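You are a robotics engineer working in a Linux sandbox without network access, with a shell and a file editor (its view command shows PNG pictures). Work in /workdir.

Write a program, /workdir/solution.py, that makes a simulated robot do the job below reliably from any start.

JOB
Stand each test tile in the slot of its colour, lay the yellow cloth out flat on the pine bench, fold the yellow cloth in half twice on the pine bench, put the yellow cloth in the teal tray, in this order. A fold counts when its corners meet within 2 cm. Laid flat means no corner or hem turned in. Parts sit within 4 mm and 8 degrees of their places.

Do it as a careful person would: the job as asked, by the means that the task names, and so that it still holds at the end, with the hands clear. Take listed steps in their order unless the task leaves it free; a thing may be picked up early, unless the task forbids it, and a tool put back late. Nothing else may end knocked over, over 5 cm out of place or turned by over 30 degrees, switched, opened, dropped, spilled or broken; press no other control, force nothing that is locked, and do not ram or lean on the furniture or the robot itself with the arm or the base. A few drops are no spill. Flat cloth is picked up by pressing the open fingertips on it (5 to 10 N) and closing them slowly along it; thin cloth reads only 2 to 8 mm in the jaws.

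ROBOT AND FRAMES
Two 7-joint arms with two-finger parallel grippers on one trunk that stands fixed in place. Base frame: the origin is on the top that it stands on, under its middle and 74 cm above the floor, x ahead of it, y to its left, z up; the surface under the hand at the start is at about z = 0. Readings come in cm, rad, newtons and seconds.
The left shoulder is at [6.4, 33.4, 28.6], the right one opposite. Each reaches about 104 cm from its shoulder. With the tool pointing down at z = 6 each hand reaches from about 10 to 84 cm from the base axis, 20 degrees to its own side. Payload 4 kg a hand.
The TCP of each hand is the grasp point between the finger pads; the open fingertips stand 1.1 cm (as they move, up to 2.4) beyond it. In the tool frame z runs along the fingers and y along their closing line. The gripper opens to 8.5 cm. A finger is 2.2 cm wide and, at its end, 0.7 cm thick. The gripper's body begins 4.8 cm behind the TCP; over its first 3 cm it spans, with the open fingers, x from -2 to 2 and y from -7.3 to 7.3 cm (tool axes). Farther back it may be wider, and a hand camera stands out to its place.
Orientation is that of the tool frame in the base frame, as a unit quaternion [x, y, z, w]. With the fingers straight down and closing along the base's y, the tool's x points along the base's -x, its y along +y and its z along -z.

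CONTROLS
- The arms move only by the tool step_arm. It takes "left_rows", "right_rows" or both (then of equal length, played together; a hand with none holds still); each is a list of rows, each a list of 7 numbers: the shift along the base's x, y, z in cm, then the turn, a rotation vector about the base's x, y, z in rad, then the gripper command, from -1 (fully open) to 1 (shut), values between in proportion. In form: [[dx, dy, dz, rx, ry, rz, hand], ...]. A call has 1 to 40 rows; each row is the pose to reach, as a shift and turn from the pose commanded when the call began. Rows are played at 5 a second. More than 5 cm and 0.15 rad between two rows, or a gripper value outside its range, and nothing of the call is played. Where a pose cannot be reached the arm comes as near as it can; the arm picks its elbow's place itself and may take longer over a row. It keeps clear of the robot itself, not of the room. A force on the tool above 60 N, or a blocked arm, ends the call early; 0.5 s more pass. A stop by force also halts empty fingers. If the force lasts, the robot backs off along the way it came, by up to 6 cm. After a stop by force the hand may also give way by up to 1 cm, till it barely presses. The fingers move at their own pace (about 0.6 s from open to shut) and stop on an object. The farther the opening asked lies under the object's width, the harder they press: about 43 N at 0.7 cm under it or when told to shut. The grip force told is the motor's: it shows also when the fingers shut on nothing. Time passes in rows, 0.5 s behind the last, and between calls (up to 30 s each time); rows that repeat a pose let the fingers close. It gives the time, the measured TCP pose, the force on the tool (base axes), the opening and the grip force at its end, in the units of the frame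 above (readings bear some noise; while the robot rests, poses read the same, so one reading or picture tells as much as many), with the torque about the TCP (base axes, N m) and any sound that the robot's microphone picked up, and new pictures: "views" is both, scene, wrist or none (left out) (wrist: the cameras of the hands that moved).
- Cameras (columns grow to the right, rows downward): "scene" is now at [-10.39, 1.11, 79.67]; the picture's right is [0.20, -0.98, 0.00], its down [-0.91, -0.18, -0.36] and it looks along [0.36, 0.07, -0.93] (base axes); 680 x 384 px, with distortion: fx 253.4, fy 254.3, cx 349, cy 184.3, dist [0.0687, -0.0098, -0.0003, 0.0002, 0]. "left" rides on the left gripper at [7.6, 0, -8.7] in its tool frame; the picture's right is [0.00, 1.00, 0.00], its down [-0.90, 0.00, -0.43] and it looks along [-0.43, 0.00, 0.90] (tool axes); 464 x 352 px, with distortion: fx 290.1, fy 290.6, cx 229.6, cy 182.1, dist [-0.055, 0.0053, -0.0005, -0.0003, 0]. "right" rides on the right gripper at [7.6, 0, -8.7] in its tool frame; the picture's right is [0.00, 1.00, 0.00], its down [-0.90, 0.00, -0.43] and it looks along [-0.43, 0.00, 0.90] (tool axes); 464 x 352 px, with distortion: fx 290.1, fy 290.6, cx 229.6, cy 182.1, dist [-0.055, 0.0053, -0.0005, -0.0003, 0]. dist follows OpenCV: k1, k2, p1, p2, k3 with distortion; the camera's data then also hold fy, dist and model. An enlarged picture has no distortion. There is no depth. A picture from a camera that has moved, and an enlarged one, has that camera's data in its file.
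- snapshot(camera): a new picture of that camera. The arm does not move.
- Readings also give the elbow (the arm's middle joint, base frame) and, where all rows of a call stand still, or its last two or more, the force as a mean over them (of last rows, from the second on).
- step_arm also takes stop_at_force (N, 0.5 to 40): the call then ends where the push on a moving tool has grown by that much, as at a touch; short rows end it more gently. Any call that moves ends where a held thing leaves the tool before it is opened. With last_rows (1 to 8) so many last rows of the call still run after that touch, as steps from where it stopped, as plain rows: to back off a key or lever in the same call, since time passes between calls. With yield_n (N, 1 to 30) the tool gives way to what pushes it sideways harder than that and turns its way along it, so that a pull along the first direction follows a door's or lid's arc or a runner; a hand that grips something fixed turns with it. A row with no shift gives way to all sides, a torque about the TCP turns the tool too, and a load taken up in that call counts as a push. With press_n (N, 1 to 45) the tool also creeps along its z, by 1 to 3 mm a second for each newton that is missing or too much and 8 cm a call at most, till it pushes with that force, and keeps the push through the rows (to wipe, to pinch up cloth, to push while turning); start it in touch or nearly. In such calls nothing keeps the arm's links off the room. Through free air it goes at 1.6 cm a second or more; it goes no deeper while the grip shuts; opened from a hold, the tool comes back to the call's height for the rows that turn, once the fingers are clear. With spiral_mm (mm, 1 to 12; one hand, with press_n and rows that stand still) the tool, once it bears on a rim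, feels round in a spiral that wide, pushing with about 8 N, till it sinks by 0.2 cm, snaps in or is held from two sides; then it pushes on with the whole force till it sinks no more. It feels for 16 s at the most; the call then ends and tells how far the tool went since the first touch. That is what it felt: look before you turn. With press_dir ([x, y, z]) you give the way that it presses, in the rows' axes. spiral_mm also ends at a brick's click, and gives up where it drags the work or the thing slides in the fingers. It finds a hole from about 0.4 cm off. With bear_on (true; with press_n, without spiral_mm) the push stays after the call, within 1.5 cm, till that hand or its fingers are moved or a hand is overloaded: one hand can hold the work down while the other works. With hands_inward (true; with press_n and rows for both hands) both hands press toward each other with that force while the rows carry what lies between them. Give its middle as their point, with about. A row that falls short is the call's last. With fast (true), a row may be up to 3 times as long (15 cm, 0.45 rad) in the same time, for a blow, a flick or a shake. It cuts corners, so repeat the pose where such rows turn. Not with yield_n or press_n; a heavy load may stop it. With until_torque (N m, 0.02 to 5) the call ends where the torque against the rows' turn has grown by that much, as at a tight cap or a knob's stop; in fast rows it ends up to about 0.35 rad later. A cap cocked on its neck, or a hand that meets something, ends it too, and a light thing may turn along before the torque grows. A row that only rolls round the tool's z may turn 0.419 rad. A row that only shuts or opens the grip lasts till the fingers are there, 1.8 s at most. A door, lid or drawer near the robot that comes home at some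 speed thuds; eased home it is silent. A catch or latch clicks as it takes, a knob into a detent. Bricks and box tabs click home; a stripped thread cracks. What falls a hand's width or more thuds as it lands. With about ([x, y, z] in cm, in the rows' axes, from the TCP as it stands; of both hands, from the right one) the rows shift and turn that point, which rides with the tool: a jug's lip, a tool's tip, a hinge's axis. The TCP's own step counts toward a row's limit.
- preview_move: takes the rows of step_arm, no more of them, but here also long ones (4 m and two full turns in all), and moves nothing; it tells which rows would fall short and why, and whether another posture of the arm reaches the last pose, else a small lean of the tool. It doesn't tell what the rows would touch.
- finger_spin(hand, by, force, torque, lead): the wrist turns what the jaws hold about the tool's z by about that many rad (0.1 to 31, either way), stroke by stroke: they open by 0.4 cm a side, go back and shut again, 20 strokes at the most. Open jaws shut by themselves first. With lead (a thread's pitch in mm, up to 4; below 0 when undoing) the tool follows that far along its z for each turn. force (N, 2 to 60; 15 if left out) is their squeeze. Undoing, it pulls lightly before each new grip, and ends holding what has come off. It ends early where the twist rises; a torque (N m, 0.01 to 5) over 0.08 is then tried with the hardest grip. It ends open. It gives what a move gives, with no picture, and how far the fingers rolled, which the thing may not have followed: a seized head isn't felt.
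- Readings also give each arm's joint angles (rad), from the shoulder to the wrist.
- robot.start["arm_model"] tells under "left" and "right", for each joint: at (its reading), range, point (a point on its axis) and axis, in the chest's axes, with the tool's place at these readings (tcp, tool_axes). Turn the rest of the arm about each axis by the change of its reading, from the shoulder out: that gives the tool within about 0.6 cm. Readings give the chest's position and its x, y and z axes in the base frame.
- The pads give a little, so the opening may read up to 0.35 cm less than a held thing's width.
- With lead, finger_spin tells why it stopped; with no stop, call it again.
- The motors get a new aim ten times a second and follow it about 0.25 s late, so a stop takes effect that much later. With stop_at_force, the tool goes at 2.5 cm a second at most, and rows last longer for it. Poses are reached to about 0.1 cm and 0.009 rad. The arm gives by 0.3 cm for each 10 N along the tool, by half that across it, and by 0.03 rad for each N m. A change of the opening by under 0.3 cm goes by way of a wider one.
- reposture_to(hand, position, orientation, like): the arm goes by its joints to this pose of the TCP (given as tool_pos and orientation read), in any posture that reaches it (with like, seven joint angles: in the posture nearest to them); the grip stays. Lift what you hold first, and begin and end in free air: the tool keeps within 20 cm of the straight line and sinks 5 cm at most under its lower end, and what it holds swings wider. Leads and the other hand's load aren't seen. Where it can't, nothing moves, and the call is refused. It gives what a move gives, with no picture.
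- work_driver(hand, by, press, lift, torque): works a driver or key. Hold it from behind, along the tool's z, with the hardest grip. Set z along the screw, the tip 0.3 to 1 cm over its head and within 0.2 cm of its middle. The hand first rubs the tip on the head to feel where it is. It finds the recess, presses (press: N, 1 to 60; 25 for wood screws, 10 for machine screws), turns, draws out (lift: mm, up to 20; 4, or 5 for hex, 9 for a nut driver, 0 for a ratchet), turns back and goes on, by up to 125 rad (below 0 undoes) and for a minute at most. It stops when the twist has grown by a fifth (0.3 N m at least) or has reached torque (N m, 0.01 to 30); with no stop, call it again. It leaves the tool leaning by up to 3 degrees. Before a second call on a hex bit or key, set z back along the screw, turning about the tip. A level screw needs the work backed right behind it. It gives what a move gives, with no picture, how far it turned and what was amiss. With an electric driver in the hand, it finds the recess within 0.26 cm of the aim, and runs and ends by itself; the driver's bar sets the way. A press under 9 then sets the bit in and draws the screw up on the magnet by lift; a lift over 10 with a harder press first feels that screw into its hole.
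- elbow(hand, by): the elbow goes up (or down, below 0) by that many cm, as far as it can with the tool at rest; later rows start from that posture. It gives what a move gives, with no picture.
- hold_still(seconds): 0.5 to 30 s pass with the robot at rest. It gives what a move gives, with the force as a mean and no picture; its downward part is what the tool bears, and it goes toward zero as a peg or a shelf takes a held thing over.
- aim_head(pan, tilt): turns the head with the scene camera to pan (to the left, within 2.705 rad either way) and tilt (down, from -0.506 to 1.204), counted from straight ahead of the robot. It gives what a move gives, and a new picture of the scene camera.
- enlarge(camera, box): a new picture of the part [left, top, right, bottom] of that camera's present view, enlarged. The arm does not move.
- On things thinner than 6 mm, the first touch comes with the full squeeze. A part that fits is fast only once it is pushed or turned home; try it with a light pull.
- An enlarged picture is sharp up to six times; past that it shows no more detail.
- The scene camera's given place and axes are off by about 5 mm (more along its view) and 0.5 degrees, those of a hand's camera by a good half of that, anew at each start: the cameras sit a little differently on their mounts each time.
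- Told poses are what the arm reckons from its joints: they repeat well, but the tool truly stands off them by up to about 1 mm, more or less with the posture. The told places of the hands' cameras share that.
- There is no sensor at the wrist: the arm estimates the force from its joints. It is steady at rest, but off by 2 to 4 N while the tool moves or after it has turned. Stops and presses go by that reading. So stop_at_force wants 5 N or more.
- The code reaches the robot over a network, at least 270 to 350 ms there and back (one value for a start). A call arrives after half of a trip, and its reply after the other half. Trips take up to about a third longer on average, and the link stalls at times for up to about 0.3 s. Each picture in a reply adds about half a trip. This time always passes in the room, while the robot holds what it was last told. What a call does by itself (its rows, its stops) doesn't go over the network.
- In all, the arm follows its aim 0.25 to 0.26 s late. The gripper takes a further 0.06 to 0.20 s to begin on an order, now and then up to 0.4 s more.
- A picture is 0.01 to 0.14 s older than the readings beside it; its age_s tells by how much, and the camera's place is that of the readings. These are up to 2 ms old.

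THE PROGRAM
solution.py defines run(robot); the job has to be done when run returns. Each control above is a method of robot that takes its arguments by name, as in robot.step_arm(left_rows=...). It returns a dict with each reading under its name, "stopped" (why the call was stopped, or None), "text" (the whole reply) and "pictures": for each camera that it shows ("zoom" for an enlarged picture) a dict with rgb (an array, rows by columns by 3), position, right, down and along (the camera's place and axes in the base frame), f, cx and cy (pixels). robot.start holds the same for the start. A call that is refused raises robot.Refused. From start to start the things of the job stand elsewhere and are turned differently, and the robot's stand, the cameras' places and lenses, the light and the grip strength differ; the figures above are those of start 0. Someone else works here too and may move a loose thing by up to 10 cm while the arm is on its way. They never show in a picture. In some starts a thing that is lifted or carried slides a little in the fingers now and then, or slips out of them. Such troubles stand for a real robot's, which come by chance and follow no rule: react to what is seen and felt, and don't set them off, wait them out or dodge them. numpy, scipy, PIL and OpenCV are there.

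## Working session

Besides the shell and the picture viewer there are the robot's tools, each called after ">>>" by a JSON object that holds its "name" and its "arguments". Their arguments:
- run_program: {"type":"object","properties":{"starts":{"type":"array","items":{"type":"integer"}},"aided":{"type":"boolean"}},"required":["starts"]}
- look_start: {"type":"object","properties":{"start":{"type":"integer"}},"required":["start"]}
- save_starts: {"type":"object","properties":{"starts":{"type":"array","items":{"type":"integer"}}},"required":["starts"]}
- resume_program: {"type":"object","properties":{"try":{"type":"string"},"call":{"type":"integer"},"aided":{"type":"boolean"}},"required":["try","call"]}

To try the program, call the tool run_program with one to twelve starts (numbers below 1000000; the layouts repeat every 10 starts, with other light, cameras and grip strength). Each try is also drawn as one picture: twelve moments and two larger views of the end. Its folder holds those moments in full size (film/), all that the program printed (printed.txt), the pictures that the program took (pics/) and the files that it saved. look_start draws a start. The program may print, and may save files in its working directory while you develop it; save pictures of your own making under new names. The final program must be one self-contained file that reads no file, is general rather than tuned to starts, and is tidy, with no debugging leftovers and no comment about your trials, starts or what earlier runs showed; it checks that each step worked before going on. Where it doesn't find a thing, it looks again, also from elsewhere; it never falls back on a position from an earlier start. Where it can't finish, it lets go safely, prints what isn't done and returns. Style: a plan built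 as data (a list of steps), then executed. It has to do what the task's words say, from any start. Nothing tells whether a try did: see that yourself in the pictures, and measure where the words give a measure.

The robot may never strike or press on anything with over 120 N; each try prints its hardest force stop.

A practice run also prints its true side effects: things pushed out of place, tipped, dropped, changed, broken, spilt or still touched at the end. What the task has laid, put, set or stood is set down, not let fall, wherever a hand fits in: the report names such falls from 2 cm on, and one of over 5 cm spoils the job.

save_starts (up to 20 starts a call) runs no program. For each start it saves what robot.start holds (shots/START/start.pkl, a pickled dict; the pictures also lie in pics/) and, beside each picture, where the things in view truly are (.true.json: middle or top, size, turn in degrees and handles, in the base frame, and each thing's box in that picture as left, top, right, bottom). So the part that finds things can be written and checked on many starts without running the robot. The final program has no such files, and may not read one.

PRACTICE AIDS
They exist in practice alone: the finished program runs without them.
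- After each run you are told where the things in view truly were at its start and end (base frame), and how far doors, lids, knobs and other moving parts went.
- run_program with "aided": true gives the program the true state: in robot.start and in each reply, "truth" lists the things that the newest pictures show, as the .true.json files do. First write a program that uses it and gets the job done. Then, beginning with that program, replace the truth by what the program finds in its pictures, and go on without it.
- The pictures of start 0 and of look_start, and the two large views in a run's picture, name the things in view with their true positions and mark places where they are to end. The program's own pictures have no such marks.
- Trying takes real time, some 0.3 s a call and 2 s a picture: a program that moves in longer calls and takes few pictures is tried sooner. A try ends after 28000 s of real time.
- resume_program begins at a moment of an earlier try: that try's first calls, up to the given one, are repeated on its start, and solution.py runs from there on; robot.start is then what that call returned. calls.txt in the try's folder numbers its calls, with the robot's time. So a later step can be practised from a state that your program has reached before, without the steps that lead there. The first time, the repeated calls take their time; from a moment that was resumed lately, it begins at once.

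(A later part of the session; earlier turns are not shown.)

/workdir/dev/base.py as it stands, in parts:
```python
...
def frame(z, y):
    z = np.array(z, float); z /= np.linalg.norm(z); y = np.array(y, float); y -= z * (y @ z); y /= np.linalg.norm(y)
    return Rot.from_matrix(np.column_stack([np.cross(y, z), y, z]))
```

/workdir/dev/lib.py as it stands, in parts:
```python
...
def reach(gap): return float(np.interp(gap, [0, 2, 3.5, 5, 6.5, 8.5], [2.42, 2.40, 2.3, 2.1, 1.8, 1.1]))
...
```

View /workdir/tmp/m.png

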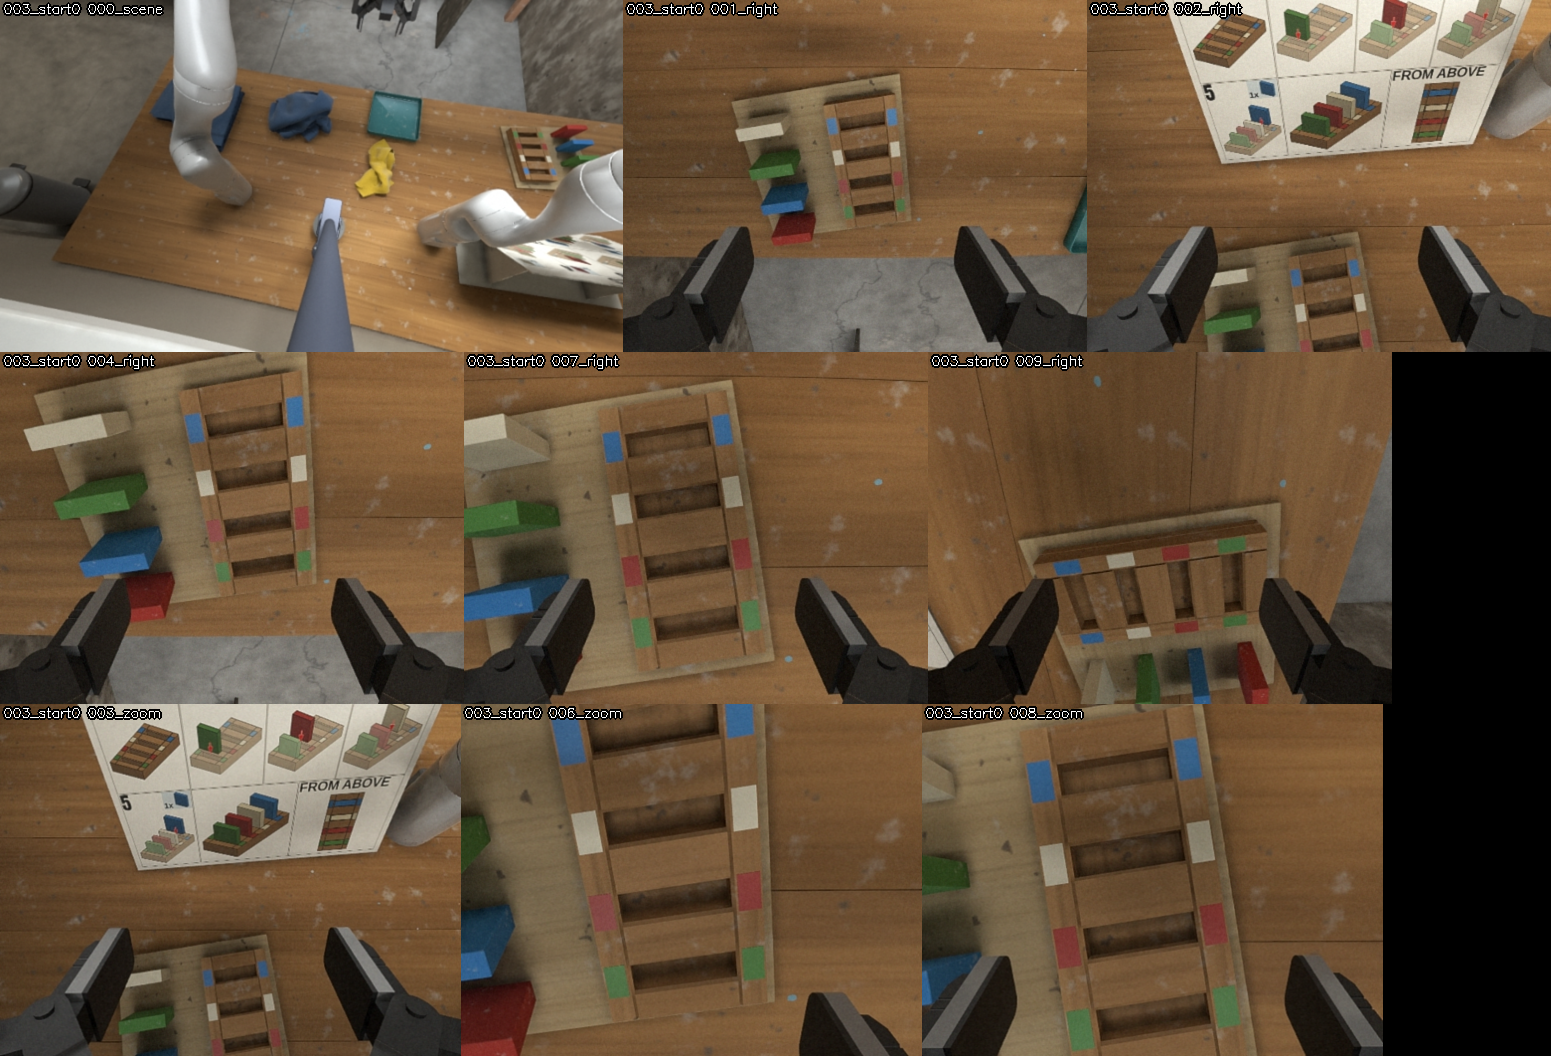

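```bash
mkdir -p /workdir/src && cd /workdir
cat > src/10_motion.py <<'EOF'
"""Stand the test tiles in their slots, then spread, fold and stow the yellow cloth.

Lengths are in cm and angles in rad, in the base frame. A pose is the vector
[x, y, z, yaw, lean x, lean y, opening]: the place of the shut fingertips, the turn of the hand
about the vertical (0 with its camera toward -x), the way the wrist leans from above the
fingertips, and the opening of the fingers.
"""
import itertools

import cv2
import numpy as np
from scipy.optimize import least_squares
from scipy.spatial.transform import Rotation

PI = np.pi
HANDS = ('left', 'right')
OTHER = {'left': 'right', 'right': 'left'}
SHOULDER = {'left': np.array([6.4, 33.4, 28.6]), 'right': np.array([6.4, -33.4, 28.6])}
UPPER_ARM, FOREARM, WRIST_TO_TIP, TCP_TO_TIP, OPEN = 42.1, 31.4, 33.4, 2.4, 8.5
DOWN = Rotation.from_quat([0, 1, 0, 0])
TRAVEL_Z = 17.0
# Balls that fill a hand: x, y, z from the fingertips in the tool's axes, and the radius.
HAND_BALLS = np.array([[0, 0, -2, 2], [0, 5, -8, 2.5], [0, -5, -8, 2.5], [7.6, 0, -11, 3],
                       [0, 0, -12, 4], [0, 0, -19, 5], [0, 0, -26, 5.2], [0, 0, -33, 5.5]])


class Trouble(Exception):
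    """A step cannot be finished."""


# ---------------------------------------------------------------- geometry

def length(v):
    return float(np.linalg.norm(v))


def unit(v):
    return np.asarray(v, float) / (length(v) + 1e-12)


def heading(v):
    return float(np.arctan2(v[1], v[0]))


def toward(angle):
    return np.array([np.cos(angle), np.sin(angle)])


def across(v):
    return np.array([-v[1], v[0]])


def wrap(angle, period=2 * PI):
    return (angle + period / 2) % period - period / 2


def pose(xy, z, yaw=PI, lean=(0, 0), gap=0.0):
    return np.array([xy[0], xy[1], z, yaw, lean[0], lean[1], gap], float)


def altered(p, xy=None, z=None, yaw=None, lean=None, gap=None):
    p = p.copy()
    for where, value in ((slice(0, 2), xy), (2, z), (3, yaw), (slice(4, 6), lean), (6, gap)):
        if value is not None:
            p[where] = value
    return p


def rotation(p):
    return Rotation.from_rotvec([-p[5], p[4], 0]) * Rotation.from_rotvec([0, 0, p[3]]) * DOWN


def tcp(p):
    return p[:3] - rotation(p).apply([0, 0, TCP_TO_TIP])


def tip_shortfall(gap):
    """How far open fingertips end short of shut ones."""
    return float(np.interp(gap, [0, 2, 3.5, 5, 6.5, 8.5], [0, 0, 0.1, 0.3, 0.6, 1.3]))


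def easy_yaw(hand, xy):
    """The yaw at which the last joint is in the middle of its range."""
    return heading(np.asarray(xy)[:2] - SHOULDER[hand][:2]) + PI


def reach_strain(hand, p):
    """Zero where the wrist is well in reach and the elbow does not swing out behind the robot."""
    wrist = p[:3] - rotation(p).apply([0, 0, WRIST_TO_TIP]) - SHOULDER[hand]
    d = length(wrist)
    bend = np.arccos(np.clip((UPPER_ARM ** 2 + d * d - FOREARM ** 2) / (2 * UPPER_ARM * d), -1, 1))
    return max(0, 27 - d) + max(0, d - 70) + 30 * max(0, np.arcsin(wrist[2] / d) + bend - 1.8)


def strain(hand, p):
    return reach_strain(hand, p) + 30 * max(0, abs(p[3] - easy_yaw(hand, p)) - 2.7)


def eased(hand, p, axis=None, most=0.7):
    """The pose with the least extra lean along the axis that brings it into easy reach."""
    if axis is None:
        axis = unit(p[:2] - SHOULDER[hand][:2])
    leans = sorted(np.arange(-most, most + 0.01, 0.05), key=abs)
    best = p
    for lean in leans:
        if reach_strain(hand, best) == 0:
            break
        best = min(best, altered(p, lean=p[4:6] + axis * lean), key=lambda q: reach_strain(hand, q))
    return best


def hand_clearance(a, b):
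    balls = [p[:3] + rotation(p).apply(HAND_BALLS[:, :3]) for p in (a, b)]
    apart = np.linalg.norm(balls[0][:, None] - balls[1][None], axis=2)
    return float((apart - HAND_BALLS[:, 3, None] - HAND_BALLS[None, :, 3]).min())


def look_pose(xy, height, yaw=PI, tilt=0.3):
    """The pose whose camera, at this height, has the spot in the part clear of the fingers."""
    p = pose((0, 0), 0, yaw, toward(yaw + PI) * tilt, OPEN)
    camera, ray = rotation(p).apply([[7.6, 0, -8.7 - TCP_TO_TIP], [-0.26, 0, 0.97]])
    p[:3] = np.array([xy[0], xy[1], 0]) + ray / ray[2] * height - camera
    return p


# ---------------------------------------------------------------- motion

class Rig:
    """The robot, moved by poses."""

    def __init__(self, robot):
        self.robot, self.state, self.aim = robot, dict(robot.start), {}
        for hand, sign in (('left', -1), ('right', 1)):
            yaw = easy_yaw(hand, self.state[hand + '_tool_pos'])
            yaw += sign * self.state[hand + '_joint angles'][6]
            self.aim[hand] = pose((0, 0), 0, yaw, gap=self.gap(hand) if self.gap(hand) > 1 else 0)
            self.aim[hand] = self.measured(hand)

    def gap(self, hand):
        return self.state[hand + '_finger_gap']

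    def measured(self, hand):
        turn = Rotation.from_quat(self.state[hand + '_orientation'])
        up, aim = turn.apply([0, 0, -1]), self.aim[hand]
        lean = unit(up[:2]) * np.arccos(np.clip(up[2], -1, 1))
        yaw = (Rotation.from_rotvec([lean[1], -lean[0], 0]) * turn * DOWN.inv()).as_rotvec()[2]
        tip = np.array(self.state[hand + '_tool_pos']) - TCP_TO_TIP * up
        return pose(tip, tip[2], aim[3] + wrap(yaw - aim[3]), lean, aim[6])

    def call(self, control, **arguments):
        reply = getattr(self.robot, control)(**arguments)
        self.state.update(reply)
        return reply

    def rows(self, hand, track):
        back, origin = rotation(self.aim[hand]).inv(), tcp(self.aim[hand])
        return [np.r_[tcp(p) - origin, (rotation(p) * back).as_rotvec(),
                      np.clip(1 - 2 * p[6] / OPEN, -1, 1)].tolist() for p in track]

    def play(self, tracks, **options):
        """Play one call of poses for each hand; tell whether it ran to its end."""
        rows = {hand + '_rows': self.rows(hand, track) for hand, track in tracks.items()}
        reply = self.call('step_arm', **rows, **options)
        complete = not reply['stopped']
        for hand, track in tracks.items():
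            self.aim[hand] = track[-1].copy()
            actual = self.measured(hand)
            short = length(actual[:3] - track[-1][:3]) > 1 or length(actual[3:6] - track[-1][3:6]) > 0.1
            if short or reply['stopped'] or 'press_n' in options:
                self.aim[hand] = actual
                complete = complete and 'press_n' in options
        return complete

    def tracks(self, ways, step):
        ways = {hand: [self.aim[hand], *np.atleast_2d(way)] for hand, way in ways.items()}
        tracks = {hand: [] for hand in ways}
        for i in range(max(map(len, ways.values())) - 1):
            legs = {hand: (way[min(i, len(way) - 1)], way[min(i + 1, len(way) - 1)])
                    for hand, way in ways.items()}
            count = int(np.ceil(max(max(length(b[:3] - a[:3]) / step, length(b[3:6] - a[3:6]) / 0.135, 1)
                                    for a, b in legs.values())))
            for hand, (a, b) in legs.items():
                tracks[hand] += [a + (b - a) * (j + 1) / count for j in range(count)]
        return tracks

    def move(self, ways, step=4.4, hold=0, views='none', **options):
        """Take the hands together through their poses; tell whether they arrived."""
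        tracks = {hand: track + track[-1:] * hold for hand, track in self.tracks(ways, step).items()}
        while True:
            count = left = len(next(iter(tracks.values())))
            while count > 40 or any(length(p[3:6] - self.aim[hand][3:6]) > 2.9
                                    for hand, track in tracks.items() for p in track[:count]):
                count -= 1
            complete = self.play({hand: track[:count] for hand, track in tracks.items()},
                                 views=views if count == left else 'none', **options)
            if count == left or not complete:
                return complete
            tracks = {hand: track[count:] for hand, track in tracks.items()}

    def travel(self, goals, **options):
        """Go up, over the things on the bench and down to the goals."""
        ways = {}
        for hand, goal in goals.items():
            now = self.aim[hand]
            if length(goal[:2] - now[:2]) < 4 and abs(goal[3] - now[3]) < 0.5:
                ways[hand] = [now, now, goal]
            else:
                ways[hand] = [altered(now, z=max(now[2], TRAVEL_Z)),
                              altered(goal, z=max(goal[2], TRAVEL_Z)), goal]
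        return self.move(ways, **options)

    def picture(self, camera, arrived=True):
        """The picture that came with the last move, or a new one if that move broke off."""
        if not arrived or camera not in self.state['pictures']:
            self.call('snapshot', camera=camera)
        return self.state['pictures'][camera]


EOF
cat > src/20_vision.py <<'EOF'
# ---------------------------------------------------------------- vision

def axes_of(picture):
    return np.array([picture['right'], picture['down'], picture['along']], float)


def distortion(picture, x, y):
    k1, k2, p1, p2, k3 = picture.get('dist', [0] * 5)
    r2 = x * x + y * y
    radial = r2 * (k1 + r2 * (k2 + r2 * k3))
    return (x * radial + 2 * p1 * x * y + p2 * (r2 + 2 * x * x),
            y * radial + p1 * (r2 + 2 * y * y) + 2 * p2 * x * y)


def project(picture, points):
    local = (np.asarray(points, float) - picture['position']) @ axes_of(picture).T
    x, y = (np.clip(local[..., i] / np.maximum(local[..., 2], 0.1), -2, 2) for i in (0, 1))
    dx, dy = distortion(picture, x, y)
    return np.stack([picture['cx'] + picture['f'] * (x + dx),
                     picture['cy'] + picture.get('fy', picture['f']) * (y + dy)], -1)


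def on_plane(picture, pixels, z):
    """Where the rays through these pixels meet the height z."""
    pixels = np.asarray(pixels, float)
    x = u = (pixels[..., 0] - picture['cx']) / picture['f']
    y = v = (pixels[..., 1] - picture['cy']) / picture.get('fy', picture['f'])
    for _ in range(6):
        dx, dy = distortion(picture, x, y)
        x, y = u - dx, v - dy
    rays = np.stack([x, y, np.ones_like(x)], -1) @ axes_of(picture)
    origin = np.asarray(picture['position'], float)
    return origin[:2] + rays[..., :2] * ((z - origin[2]) / np.minimum(rays[..., 2:], -0.05))


def corrected(picture, error):
    """The picture with its camera shifted and turned by error, given in the camera's own axes."""
    axes = axes_of(picture)
    right, down, along = Rotation.from_rotvec(error[3:]).as_matrix() @ axes
    return dict(picture, position=picture['position'] + error[:3] @ axes, right=right, down=down, along=along)


def tints(picture):
    """Per pixel: redness, yellowness and lightness as logarithms, relative to the bench's wood."""
    level = np.log(cv2.GaussianBlur(picture['rgb'].astype(np.float32), (0, 0), 0.7) + 4)
    tint = np.dstack([level[..., 0] - level[..., 1], level[..., 1] - level[..., 2], level[..., 1]])
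    woody = (tint[..., 0] > 0.22) & (tint[..., 0] < 0.7) & (np.abs(tint[..., 1] - 1.45 * tint[..., 0]) < 0.3)
    return tint - (np.median(tint[woody], 0) if woody.mean() > 0.03 else np.float32([0.35, 0.5, 4.5]))


COLOURS = {
    'yellow': lambda red, yellow, light: (yellow - 1.45 * red > 0.33) & (yellow > 0.08) & (red > -0.36),
    'teal': lambda red, yellow, light: (red < -0.55) & (yellow > -0.68) & (yellow < -0.25),
    'blue': lambda red, yellow, light: (red < -0.45) & (yellow < -0.7),
    'green': lambda red, yellow, light: (red < -0.48) & (yellow > -0.25),
    'red': lambda red, yellow, light: (red > 0.15) & (yellow - red < -0.55),
    'cream': lambda red, yellow, light: (red < -0.19) & (red > -0.42) & (yellow > -0.47) & (yellow < -0.05)
    & (light > 0.3),
    'foreign': lambda red, yellow, light: (red < -0.4) & (yellow < -0.4),
}


def coloured(picture, colour):
    if 'tints' not in picture:
        picture['tints'] = tints(picture)
    return COLOURS[colour](*np.moveaxis(picture['tints'], 2, 0))


def unobstructed(picture):
    """The part of a hand's picture that neither its frame nor the fingers cut."""
    rows, columns = np.indices(picture['rgb'].shape[:2])
    clear = (rows > 1) & (rows < rows.max() - 1) & (columns > 1) & (columns < columns.max() - 1)
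    if 'gap' in picture:
        clear &= (rows < picture['cy'] + 30) | (np.abs(columns - picture['cx']) < 11.5 * picture['gap'] - 10)
    return clear


def disc(radius):
    return cv2.getStructuringElement(cv2.MORPH_ELLIPSE, (2 * radius + 1, 2 * radius + 1))


class Patch:
    """The largest patch of one colour, seen from above on a level plane."""
    CELL, HALF = 0.2, 45

    def __init__(self, picture, colour, centre, z):
        self.origin = np.asarray(centre, float) - self.HALF
        steps = np.arange(0, 2 * self.HALF, self.CELL)
        x, y = np.meshgrid(self.origin[0] + steps, self.origin[1] + steps)
        pixels = project(picture, np.dstack([x, y, np.full_like(x, z)])).astype(np.float32)
        self.seen, self.raw = (cv2.remap(mask.astype(np.float32), pixels, None, cv2.INTER_LINEAR) > 0.5
                               for mask in (unobstructed(picture), coloured(picture, colour)))
        mask = cv2.morphologyEx(np.uint8(self.raw & self.seen), cv2.MORPH_CLOSE, disc(2))
        contours = cv2.findContours(mask, cv2.RETR_EXTERNAL, cv2.CHAIN_APPROX_NONE)[0]
        self.mask, self.area = np.zeros_like(mask), 0.0
        if contours:
            contour = max(contours, key=cv2.contourArea)
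            cv2.drawContours(self.mask, [contour], 0, 1, -1)
            self.area = self.mask.sum() * self.CELL ** 2
            self.outline = self.origin + contour[::-1, 0] * self.CELL  # anticlockwise
            self.middle = self.origin + np.argwhere(self.mask).mean(0)[::-1] * self.CELL
            self.whole = bool(self.seen[cv2.dilate(self.mask, disc(2)) > 0].all())
            self.depths = cv2.distanceTransform(self.mask, cv2.DIST_L2, 5) * self.CELL

    def cells(self, points):
        index = np.round((np.asarray(points) - self.origin) / self.CELL).astype(int)
        index = np.clip(index, 0, len(self.mask) - 1)
        return index[..., 1], index[..., 0]

    def depth(self, points):
        """How far inside the patch the points lie."""
        return self.depths[self.cells(points)]

    def rectangle(self):
        """Middle, the axis nearest to x, and the sizes along and across it."""
        middle, sizes, degrees = cv2.minAreaRect(self.outline.astype(np.float32))
        angle = wrap(np.radians(degrees), PI / 2)
        swapped = abs(wrap(np.radians(degrees) - angle, PI)) > 0.1
        return np.array(middle), toward(angle), np.array(sizes[::-1] if swapped else sizes)


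EOF
ls runs/006_start0 runs/006_start0/pics runs/007_start7/pics runs/008_start7/pics| head -90; cat runs/006_start0/printed.txt; cat runs/006_start0/pics/000_left.json
```

```text
runs/006_start0:
calls.txt
film
film.png
pics
printed.txt
solution.py
top1.png

runs/006_start0/pics:
000_left.json
000_left.png
000_right.json
000_right.png
000_scene.json
000_scene.png
008_scene.json
008_scene.png
011_left.json
011_left.png
011_right.json
011_right.png

runs/007_start7/pics:
018_scene.json
018_scene.png
020_left.json
020_left.png
020_right.json
020_right.png
023_left.json
023_left.png
023_right.json
023_right.png
026_scene.json
026_scene.png
027_left.json
027_left.png
027_right.json
027_right.png
027_scene.json
027_scene.png
029_left.json
029_left.png
029_right.json
029_right.png
029_scene.json
029_scene.png

runs/008_start7/pics:
019_scene.json
019_scene.png
021_left.json
021_left.png
021_right.json
021_right.png
025_left.json
025_left.png
025_right.json
025_right.png
028_scene.json
028_scene.png
029_left.json
029_left.png
029_right.json
029_right.png
029_scene.json
029_scene.png
031_left.json
031_left.png
031_right.json
031_right.png
0 {'left': array([45.86, -3.  , 33.91,  0.  , -0.  , -0.  ,  8.52]), 'right': array([ 1.69048048e+01, -6.62747952e+01,  2.91400096e+01,  1.99999933e-03,
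       -2.00199666e-03,  1.99799667e-03,  8.52000000e+00])}
pinched t 17.6 l [ 14.8 -10.4   0.2] gap 0.17 gf 43.2 r [ 36. -48.  36.] gap 8.52 gf 0.1 ([[25.1, -12.3, 1.4], [36.3, -14.5, 0.9], [18.1, -20.1, 0.1], [10.7, -12.1, 0.1]], 0.27)
hang t 21.6 l [ 23.  -15.8  41.7] gap 0.17 gf 42.0 r [ 36. -48.  36.] gap 8.52 gf 0.2 ([[22.6, -17.5, 16.1], [28.8, -18.8, 15.9], [21.4, -15.6, 31.9], [20.5, -15.4, 31.7]], 0.14)
drop 26.1
OFF right [ 17.07 -12.    29.36   3.14  -0.25   0.     8.5 ] [ 20.43 -18.54  30.57   3.14  -0.21   0.     8.5 ] t: 30.4
left_tool_pos: [21.95, 7.82, 3.98]
left_orientation: [0.991, 0.0, -0.002, 0.134]
left_wrist_force: [-3.6, -2.1, -1.3]
left_ft_torque: [0.01, -0.68, 0.1]
left_finger_gap: 0.17
left_grasp_force:
laid t 30.4 l [21.9  7.2  1.7] gap 0.17 gf 42.7 r [ 20.4 -18.5  30.6] gap 8.52 gf 0.1 ([[20.4, -17.1, 0.1], [33.2, -16.5, 1.3], [22.1, 0.0, 0.1], [22.3, -1.7, 0.1]], 0.3)
par 18 every row is in reach ['stopped', 'every row is in reach', 'truth', 'pictures']
par 14 every row is in reach ['stopped', 'every row is in reach', 'truth', 'pictures']
par 11 right hand would fall short: row 2 (row 2: the arm would meet the other arm; short by 1.2 cm and 0.0 rad; another posture of the arm reaches the last pose) ['stopped', 'right hand would fall short', 'truth', 'pictures']
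par 8 left hand would fall short: row 2 (row 2: the arm would meet the other arm; short by 2.0 cm and 0.0 rad; no clear posture reaches the last pose from here; it does with the tool turned by [-0.192, -0.192, -0.017] rad about the base axes)
right hand would fall short: row 2 (row 2: the arm would meet the other arm; short by 3.2 cm and 0.0 rad; another posture of the arm reaches the last pose) ['stopped', 'left hand would fall short', 'right hand would fall short', 'truth', 'pictures']
out 18 every row is in reach ['stopped', 'every row is in reach', 'truth', 'pictures']
out 14 every row is in reach ['stopped', 'every row is in reach', 'truth', 'pictures']
out 11 every row is in reach ['stopped', 'every row is in reach', 'truth', 'pictures']
out 8 every row is in reach ['stopped', 'every row is in reach', 'truth', 'pictures']
lean 18 right hand would fall short: row 2 (row 2: joint 4 at its end (1 is at the shoulder); short by 7.5 cm and 0.0 rad; no clear posture reaches the last pose from here; it does with the tool turned by [-0.262, 0.0, 0.0] rad about the base axes) ['stopped', 'right hand would fall short', 'truth', 'pictures']
lean 14 right hand would fall short: row 2 (row 2: joint 4 at its end (1 is at the shoulder); short by 7.9 cm and 0.0 rad; no clear posture reaches the last pose from here; it does with the tool turned by [-0.262, 0.0, 0.0] rad about the base axes) ['stopped', 'right hand would fall short', 'truth', 'pictures']
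lean 11 right hand would fall short: row 2 (row 2: joint 4 at its end (1 is at the shoulder); short by 8.1 cm and 0.0 rad; no clear posture reaches the last pose from here; it does with the tool turned by [-0.262, 0.0, 0.0] rad about the base axes) ['stopped', 'right hand would fall short', 'truth', 'pictures']
lean 8 right hand would fall short: row 2 (row 2: joint 4 at its end (1 is at the shoulder); short by 7.1 cm and 0.0 rad; no clear posture reaches the last pose from here; it does with the tool turned by [-0.262, 0.0, 0.0] rad about the base axes) ['stopped', 'right hand would fall short', 'truth', 'pictures']
{"position": [38.25, -2.97, 44.95], "right": [0.0016, 1.0, -0.0001], "down": [0.9032, -0.0014, 0.4292], "along": [0.4292, -0.0008, -0.9032], "f": 290.1, "cx": 229.6, "cy": 182.1, "fy": 290.6, "dist": [-0.055, 0.0053, -0.0005, -0.0003, 0], "model": "radial", "age_s": 0.051}
```

```bash
cd /workdir && sed -i 's/toward(yaw + PI) \* tilt, OPEN/toward(yaw) * tilt, OPEN/' src/10_motion.py && cat > src/30_shape.py <<'EOF'
# ---------------------------------------------------------------- the cloth's outline

SIDE = 27.6


class Corner:
    """A convex corner of an outline, with the lines that leave it forward and backward."""

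    def __init__(self, outline, index, before, after):
        self.index, self.at = index, outline[index]
        lines = []
        for sign, run in ((1, after), (-1, before)):
            flank = outline[(index + sign * np.arange(run + 1)) % len(outline)]
            away = np.linalg.norm(flank - self.at, axis=1)
            near = flank[(away > min(0.7, away.max() / 3)) & (away < 6)]
            way = np.linalg.svd(near - near.mean(0))[2][0] if len(near) > 2 else unit(flank[-1] - self.at)
            lines.append((near.mean(0), way * np.sign(way @ (flank[-1] - self.at)), away[-1]))
        (a, self.forward, reach_a), (b, self.backward, reach_b) = lines
        self.angle = np.arccos(np.clip(self.forward @ self.backward, -1, 1))
        if 0.8 < self.angle < 2.2:
            meeting = a + self.forward * np.linalg.solve(np.c_[self.forward, -self.backward], b - a)[0]
            self.at = meeting if length(meeting - self.at) < 0.9 else self.at
        self.trueness = np.exp(-((self.angle - PI / 2) / 0.33) ** 2) * min(1, min(reach_a, reach_b) / 5)


def corners_of(cloth):
    outline = cloth.outline
    polygon = cv2.approxPolyDP(outline.astype(np.float32), 0.5, True)[:, 0]
    marks = sorted({int(np.linalg.norm(outline - p, axis=1).argmin()) for p in polygon})
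    corners = []
    for before, index, after in zip(np.roll(marks, 1), marks, np.roll(marks, -1)):
        a, b = unit(outline[index] - outline[before]), unit(outline[after] - outline[index])
        runs = (index - before) % len(outline), (after - index) % len(outline)
        if wrap(heading(b) - heading(a)) > 0.45 and min(runs) > 2:
            corners.append(Corner(outline, index, *runs))
    return corners


def hems_of(cloth, doubtful):
    """Stretches of the outline that may be hems, as (merit, first corner, second corner)."""
    hems = []
    for a, b in itertools.permutations(corners_of(cloth), 2):
        span, way = length(b.at - a.at), unit(b.at - a.at)
        count = (b.index - a.index) % len(cloth.outline)
        inward = (cloth.outline[(a.index + np.arange(count)) % len(cloth.outline)] - a.at) @ across(way)
        if not 15 < span < SIDE + 1.5 or inward.min() < -2.5 or inward.max() > 6:
            continue
        if min(a.forward @ way, -b.backward @ way) < 0.6:
            continue
        merit = span / SIDE + 0.5 * (a.trueness + b.trueness) + 0.1 * inward.min() - 0.04 * inward.max()
        merit -= 0.3 * sum(any(length(c.at - spot) < 6 for spot in doubtful) for c in (a, b))
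        hems.append((merit, a, b))
    return sorted(hems, key=lambda hem: -hem[0])


def misfit(cloth):
    """How far the outline stays short of its rectangle: at the corners, and along the sides."""
    middle, axis, sizes = cloth.rectangle()
    local = (cloth.outline - middle) @ np.c_[axis, across(axis)]
    corners = [np.linalg.norm(local - sizes / 2 * signs, axis=1).min()
               for signs in itertools.product((1, -1), repeat=2)]
    return max(corners), float((sizes / 2 - np.abs(local)).min(1).max())


EOF
cat > dev/draw.py <<'EOF'
def draw_patch(pic, cloth, doubtful=(), true=None, half=25):
    c = cloth.middle; res = 0.125
    X, Y = np.meshgrid(np.arange(c[0] + half, c[0] - half, -res), np.arange(c[1] + half, c[1] - half, -res), indexing='ij')
    uv = project(pic, np.dstack([X, Y, np.full_like(X, 0.2)])).astype(np.float32)
    im = np.ascontiguousarray(cv2.remap(pic['rgb'], uv[..., 0], uv[..., 1], cv2.INTER_CUBIC)[..., ::-1])
    px = lambda p: (int(round((c[1] + half - p[1]) / res)), int(round((c[0] + half - p[0]) / res)))
    for p in cloth.outline[::4]: im[min(max(px(p)[1], 0), len(im) - 1), min(max(px(p)[0], 0), len(im) - 1)] = (255, 0, 0)
    for k in corners_of(cloth):
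        cv2.putText(im, '%.1f' % k.trueness, px(k.at), 0, 0.4, (255, 255, 255), 1)
    for i, (m, a, b) in enumerate(hems_of(cloth, doubtful)[:2]):
        cv2.line(im, px(a.at), px(b.at), (0, 0, 255) if i == 0 else (255, 128, 0), 1); cv2.putText(im, '%.2f' % m, px((a.at + b.at) / 2), 0, 0.45, (0, 0, 255), 1)
    for i, p in enumerate(true if true is not None else []): cv2.circle(im, px(p), 4, (0, 160, 0), 1)
    r = cloth.rectangle()
    cv2.putText(im, 'A%.2f %.1fx%.1f mis %.1f %.1f %s' % (cloth.area / SIDE ** 2, *r[2], *misfit(cloth), '' if cloth.whole else 'CUT'), (3, len(im) - 5), 0, 0.5, (255, 255, 255), 1)
    return im
EOF
cat > dev/t1.py <<'EOF'
import glob, json
src = ''.join(open(f).read() for f in sorted(glob.glob('/workdir/src/[123]*.py'))) + open('/workdir/dev/draw.py').read()
exec(src)
def loadpic(path):
    p = json.load(open(path[:-4] + '.json')); p['rgb'] = cv2.imread(path)[..., ::-1].copy(); p['position'] = np.array(p['position']); p['gap'] = 8.5; return p
if __name__ == '__main__':
    fs = [sorted(glob.glob(d + '/pics/*right.png'))[-1] for d in sorted(glob.glob('runs/006_*'))] + ['runs/007_start7/pics/029_left.png', 'runs/008_start7/pics/031_left.png', 'runs/012_start7/pics/047_left.png', 'runs/013_start7/pics/060_left.png']
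    ims = []
    for f in fs:
        p = loadpic(f); c = Patch(p, 'yellow', (30, -12), 0.2); ims.append(draw_patch(p, c))
    cv2.imwrite('tmp/m.png', np.vstack([np.hstack(ims[i:i + 4]) for i in range(0, 12, 4)]))
EOF
python3 dev/t1.py
```

```text
(no output)
```

View /workdir/tmp/m.png

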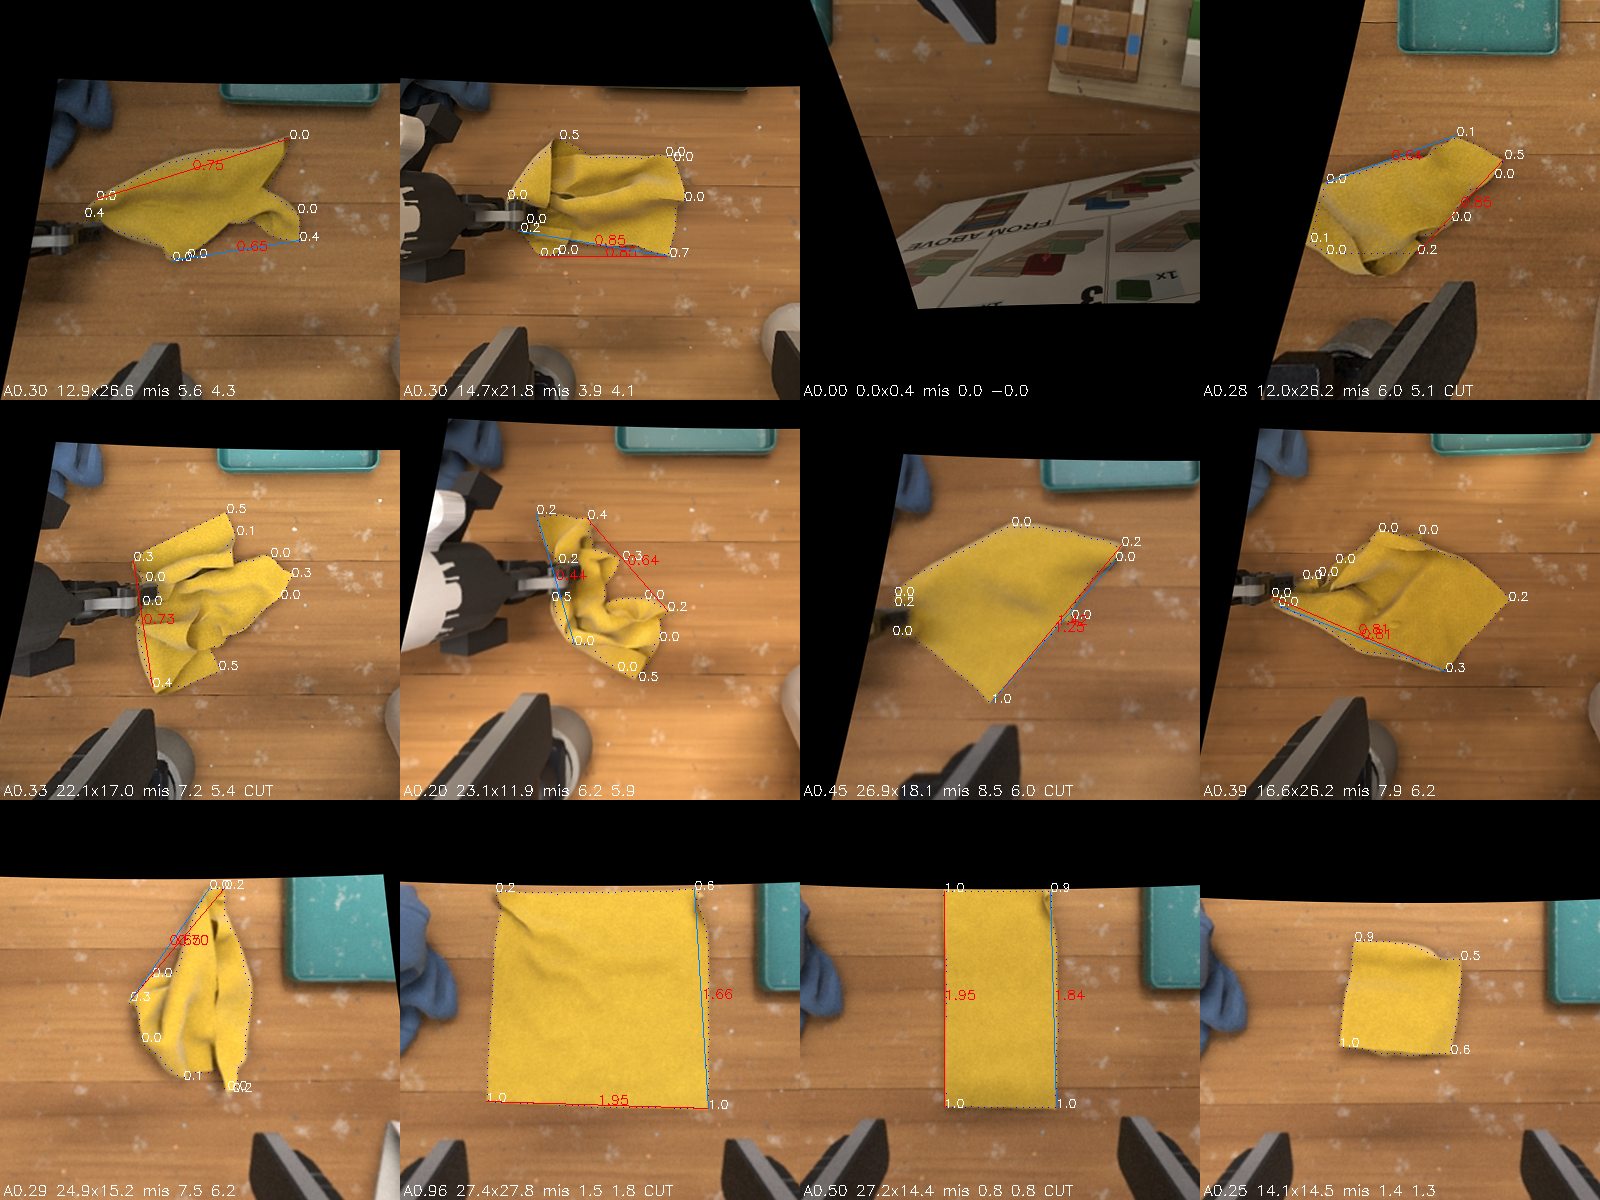

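```bash
cd /workdir && python3 - <<'EOF'
s=open('src/20_vision.py').read()
s=s.replace("self.outline = self.origin + contour[::-1, 0] * self.CELL  # anticlockwise","self.outline = self.origin + evenly_spaced(contour[::-1, 0]) * self.CELL  # anticlockwise")
s=s.replace('''class Patch:''','''def evenly_spaced(loop):
    """A closed chain of cells, smoothed and with its points one cell apart."""
    loop = gaussian_filter1d(loop.astype(float), 1.2, axis=0, mode='wrap')
    loop = np.vstack([loop, loop[:1]])
    run = np.r_[0, np.cumsum(np.linalg.norm(np.diff(loop, axis=0), axis=1))]
    return np.stack([np.interp(np.arange(0, run[-1] + 0.01), run, loop[:, i]) for i in (0, 1)], -1)


class Patch:''')
open('src/20_vision.py','w').write(s)
s=open('src/10_motion.py').read()
s=s.replace("from scipy.optimize","from scipy.ndimage import gaussian_filter1d\nfrom scipy.optimize")
open('src/10_motion.py','w').write(s)
EOF
cat > src/30_shape.py <<'EOF'
# ---------------------------------------------------------------- the cloth's outline

SIDE = 27.6


def stretch(cloth, index, start, end):
    """The outline from start to end, in cm along it from its point of this index."""
    steps = np.arange(start / cloth.CELL, end / cloth.CELL, np.sign(end - start)).astype(int)
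    return cloth.outline[(index + steps) % len(cloth.outline)]


def line_through(points):
    """Middle, direction and roughness of a run of points."""
    middle = points.mean(0)
    way = np.linalg.svd(points - middle, full_matrices=False)[2][0]
    return middle, way * np.sign(way @ (points[-1] - points[0])), float(np.std((points - middle) @ across(way)))


class Landmark:
    """A point of the outline, the lines that leave it, and how like a true corner it looks."""

    def __init__(self, cloth, index):
        self.index, self.at = index % len(cloth.outline), cloth.outline[index % len(cloth.outline)]
        a, self.forward, rough_a = line_through(stretch(cloth, index, 0.8, 5))
        b, self.backward, rough_b = line_through(stretch(cloth, index, -0.8, -5))
        angle = (heading(self.backward) - heading(self.forward)) % (2 * PI)
        if 0.8 < angle < 2.2:
            meeting = a + self.forward * np.linalg.solve(np.c_[self.forward, -self.backward], b - a)[0]
            self.at = meeting if length(meeting - self.at) < 0.9 else self.at
        self.trueness = np.exp(-((angle - PI / 2) / 0.33) ** 2 - (max(rough_a, rough_b) / 0.25) ** 2)


def corners_of(cloth):
    outline, reach = cloth.outline, int(2 / cloth.CELL)
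    ahead, behind = np.roll(outline, -reach, 0) - outline, outline - np.roll(outline, reach, 0)
    turn = wrap(np.arctan2(ahead[:, 1], ahead[:, 0]) - np.arctan2(behind[:, 1], behind[:, 0]))
    sharpest = np.max([np.roll(turn, shift) for shift in range(-reach, reach + 1)], 0)
    return [Landmark(cloth, index) for index in np.flatnonzero((turn == sharpest) & (turn > 0.5))]


def flank_end(cloth, corner, sign):
    """Where the outline stops running straight on from a corner."""
    flank = stretch(cloth, corner.index, 0, sign * SIDE)
    count = 10
    while count < len(flank) and np.abs((flank[:count] - flank[0]) @ across(unit(flank[count] - flank[0]))).max() < 0.7:
        count += 2
    return Landmark(cloth, corner.index + sign * (count - 6))


def hems_of(cloth, doubtful):
    """Stretches of the outline that may be hems, best first, as (merit, start, end)."""
    corners = corners_of(cloth)
    pairs = list(itertools.permutations(corners, 2))
    for corner in corners:
        pairs += [(corner, flank_end(cloth, corner, 1)), (flank_end(cloth, corner, -1), corner)]
    hems = []
    for a, b in pairs:
        span, way = length(b.at - a.at), unit(b.at - a.at)
        if not 13.5 < span < SIDE + 1.5 or min(a.forward @ way, -b.backward @ way) < 0.6:
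            continue
        run = (b.index - a.index) % len(cloth.outline) * cloth.CELL
        inward = (stretch(cloth, a.index, 0, run) - a.at) @ across(way)
        if inward.min() > -2.5 and inward.max() < 6:
            merit = span / SIDE + 0.5 * (a.trueness + b.trueness) + 0.1 * inward.min() - 0.04 * inward.max()
            merit -= 0.2 * sum(length(end.at - spot) < 6 for spot in doubtful for end in (a, b))
            hems.append((merit, a, b))
    return sorted(hems, key=lambda hem: -hem[0])


def misfit(cloth):
    """How far the outline stays short of its rectangle: at the corners, and along the sides."""
    middle, axis, sizes = cloth.rectangle()
    local = (cloth.outline - middle) @ np.c_[axis, across(axis)]
    corners = [np.linalg.norm(local - sizes / 2 * signs, axis=1).min()
               for signs in itertools.product((1, -1), repeat=2)]
    return max(corners), float((sizes / 2 - np.abs(local)).min(1).max())


EOF
python3 dev/t1.py
```

```text
(no output)
```

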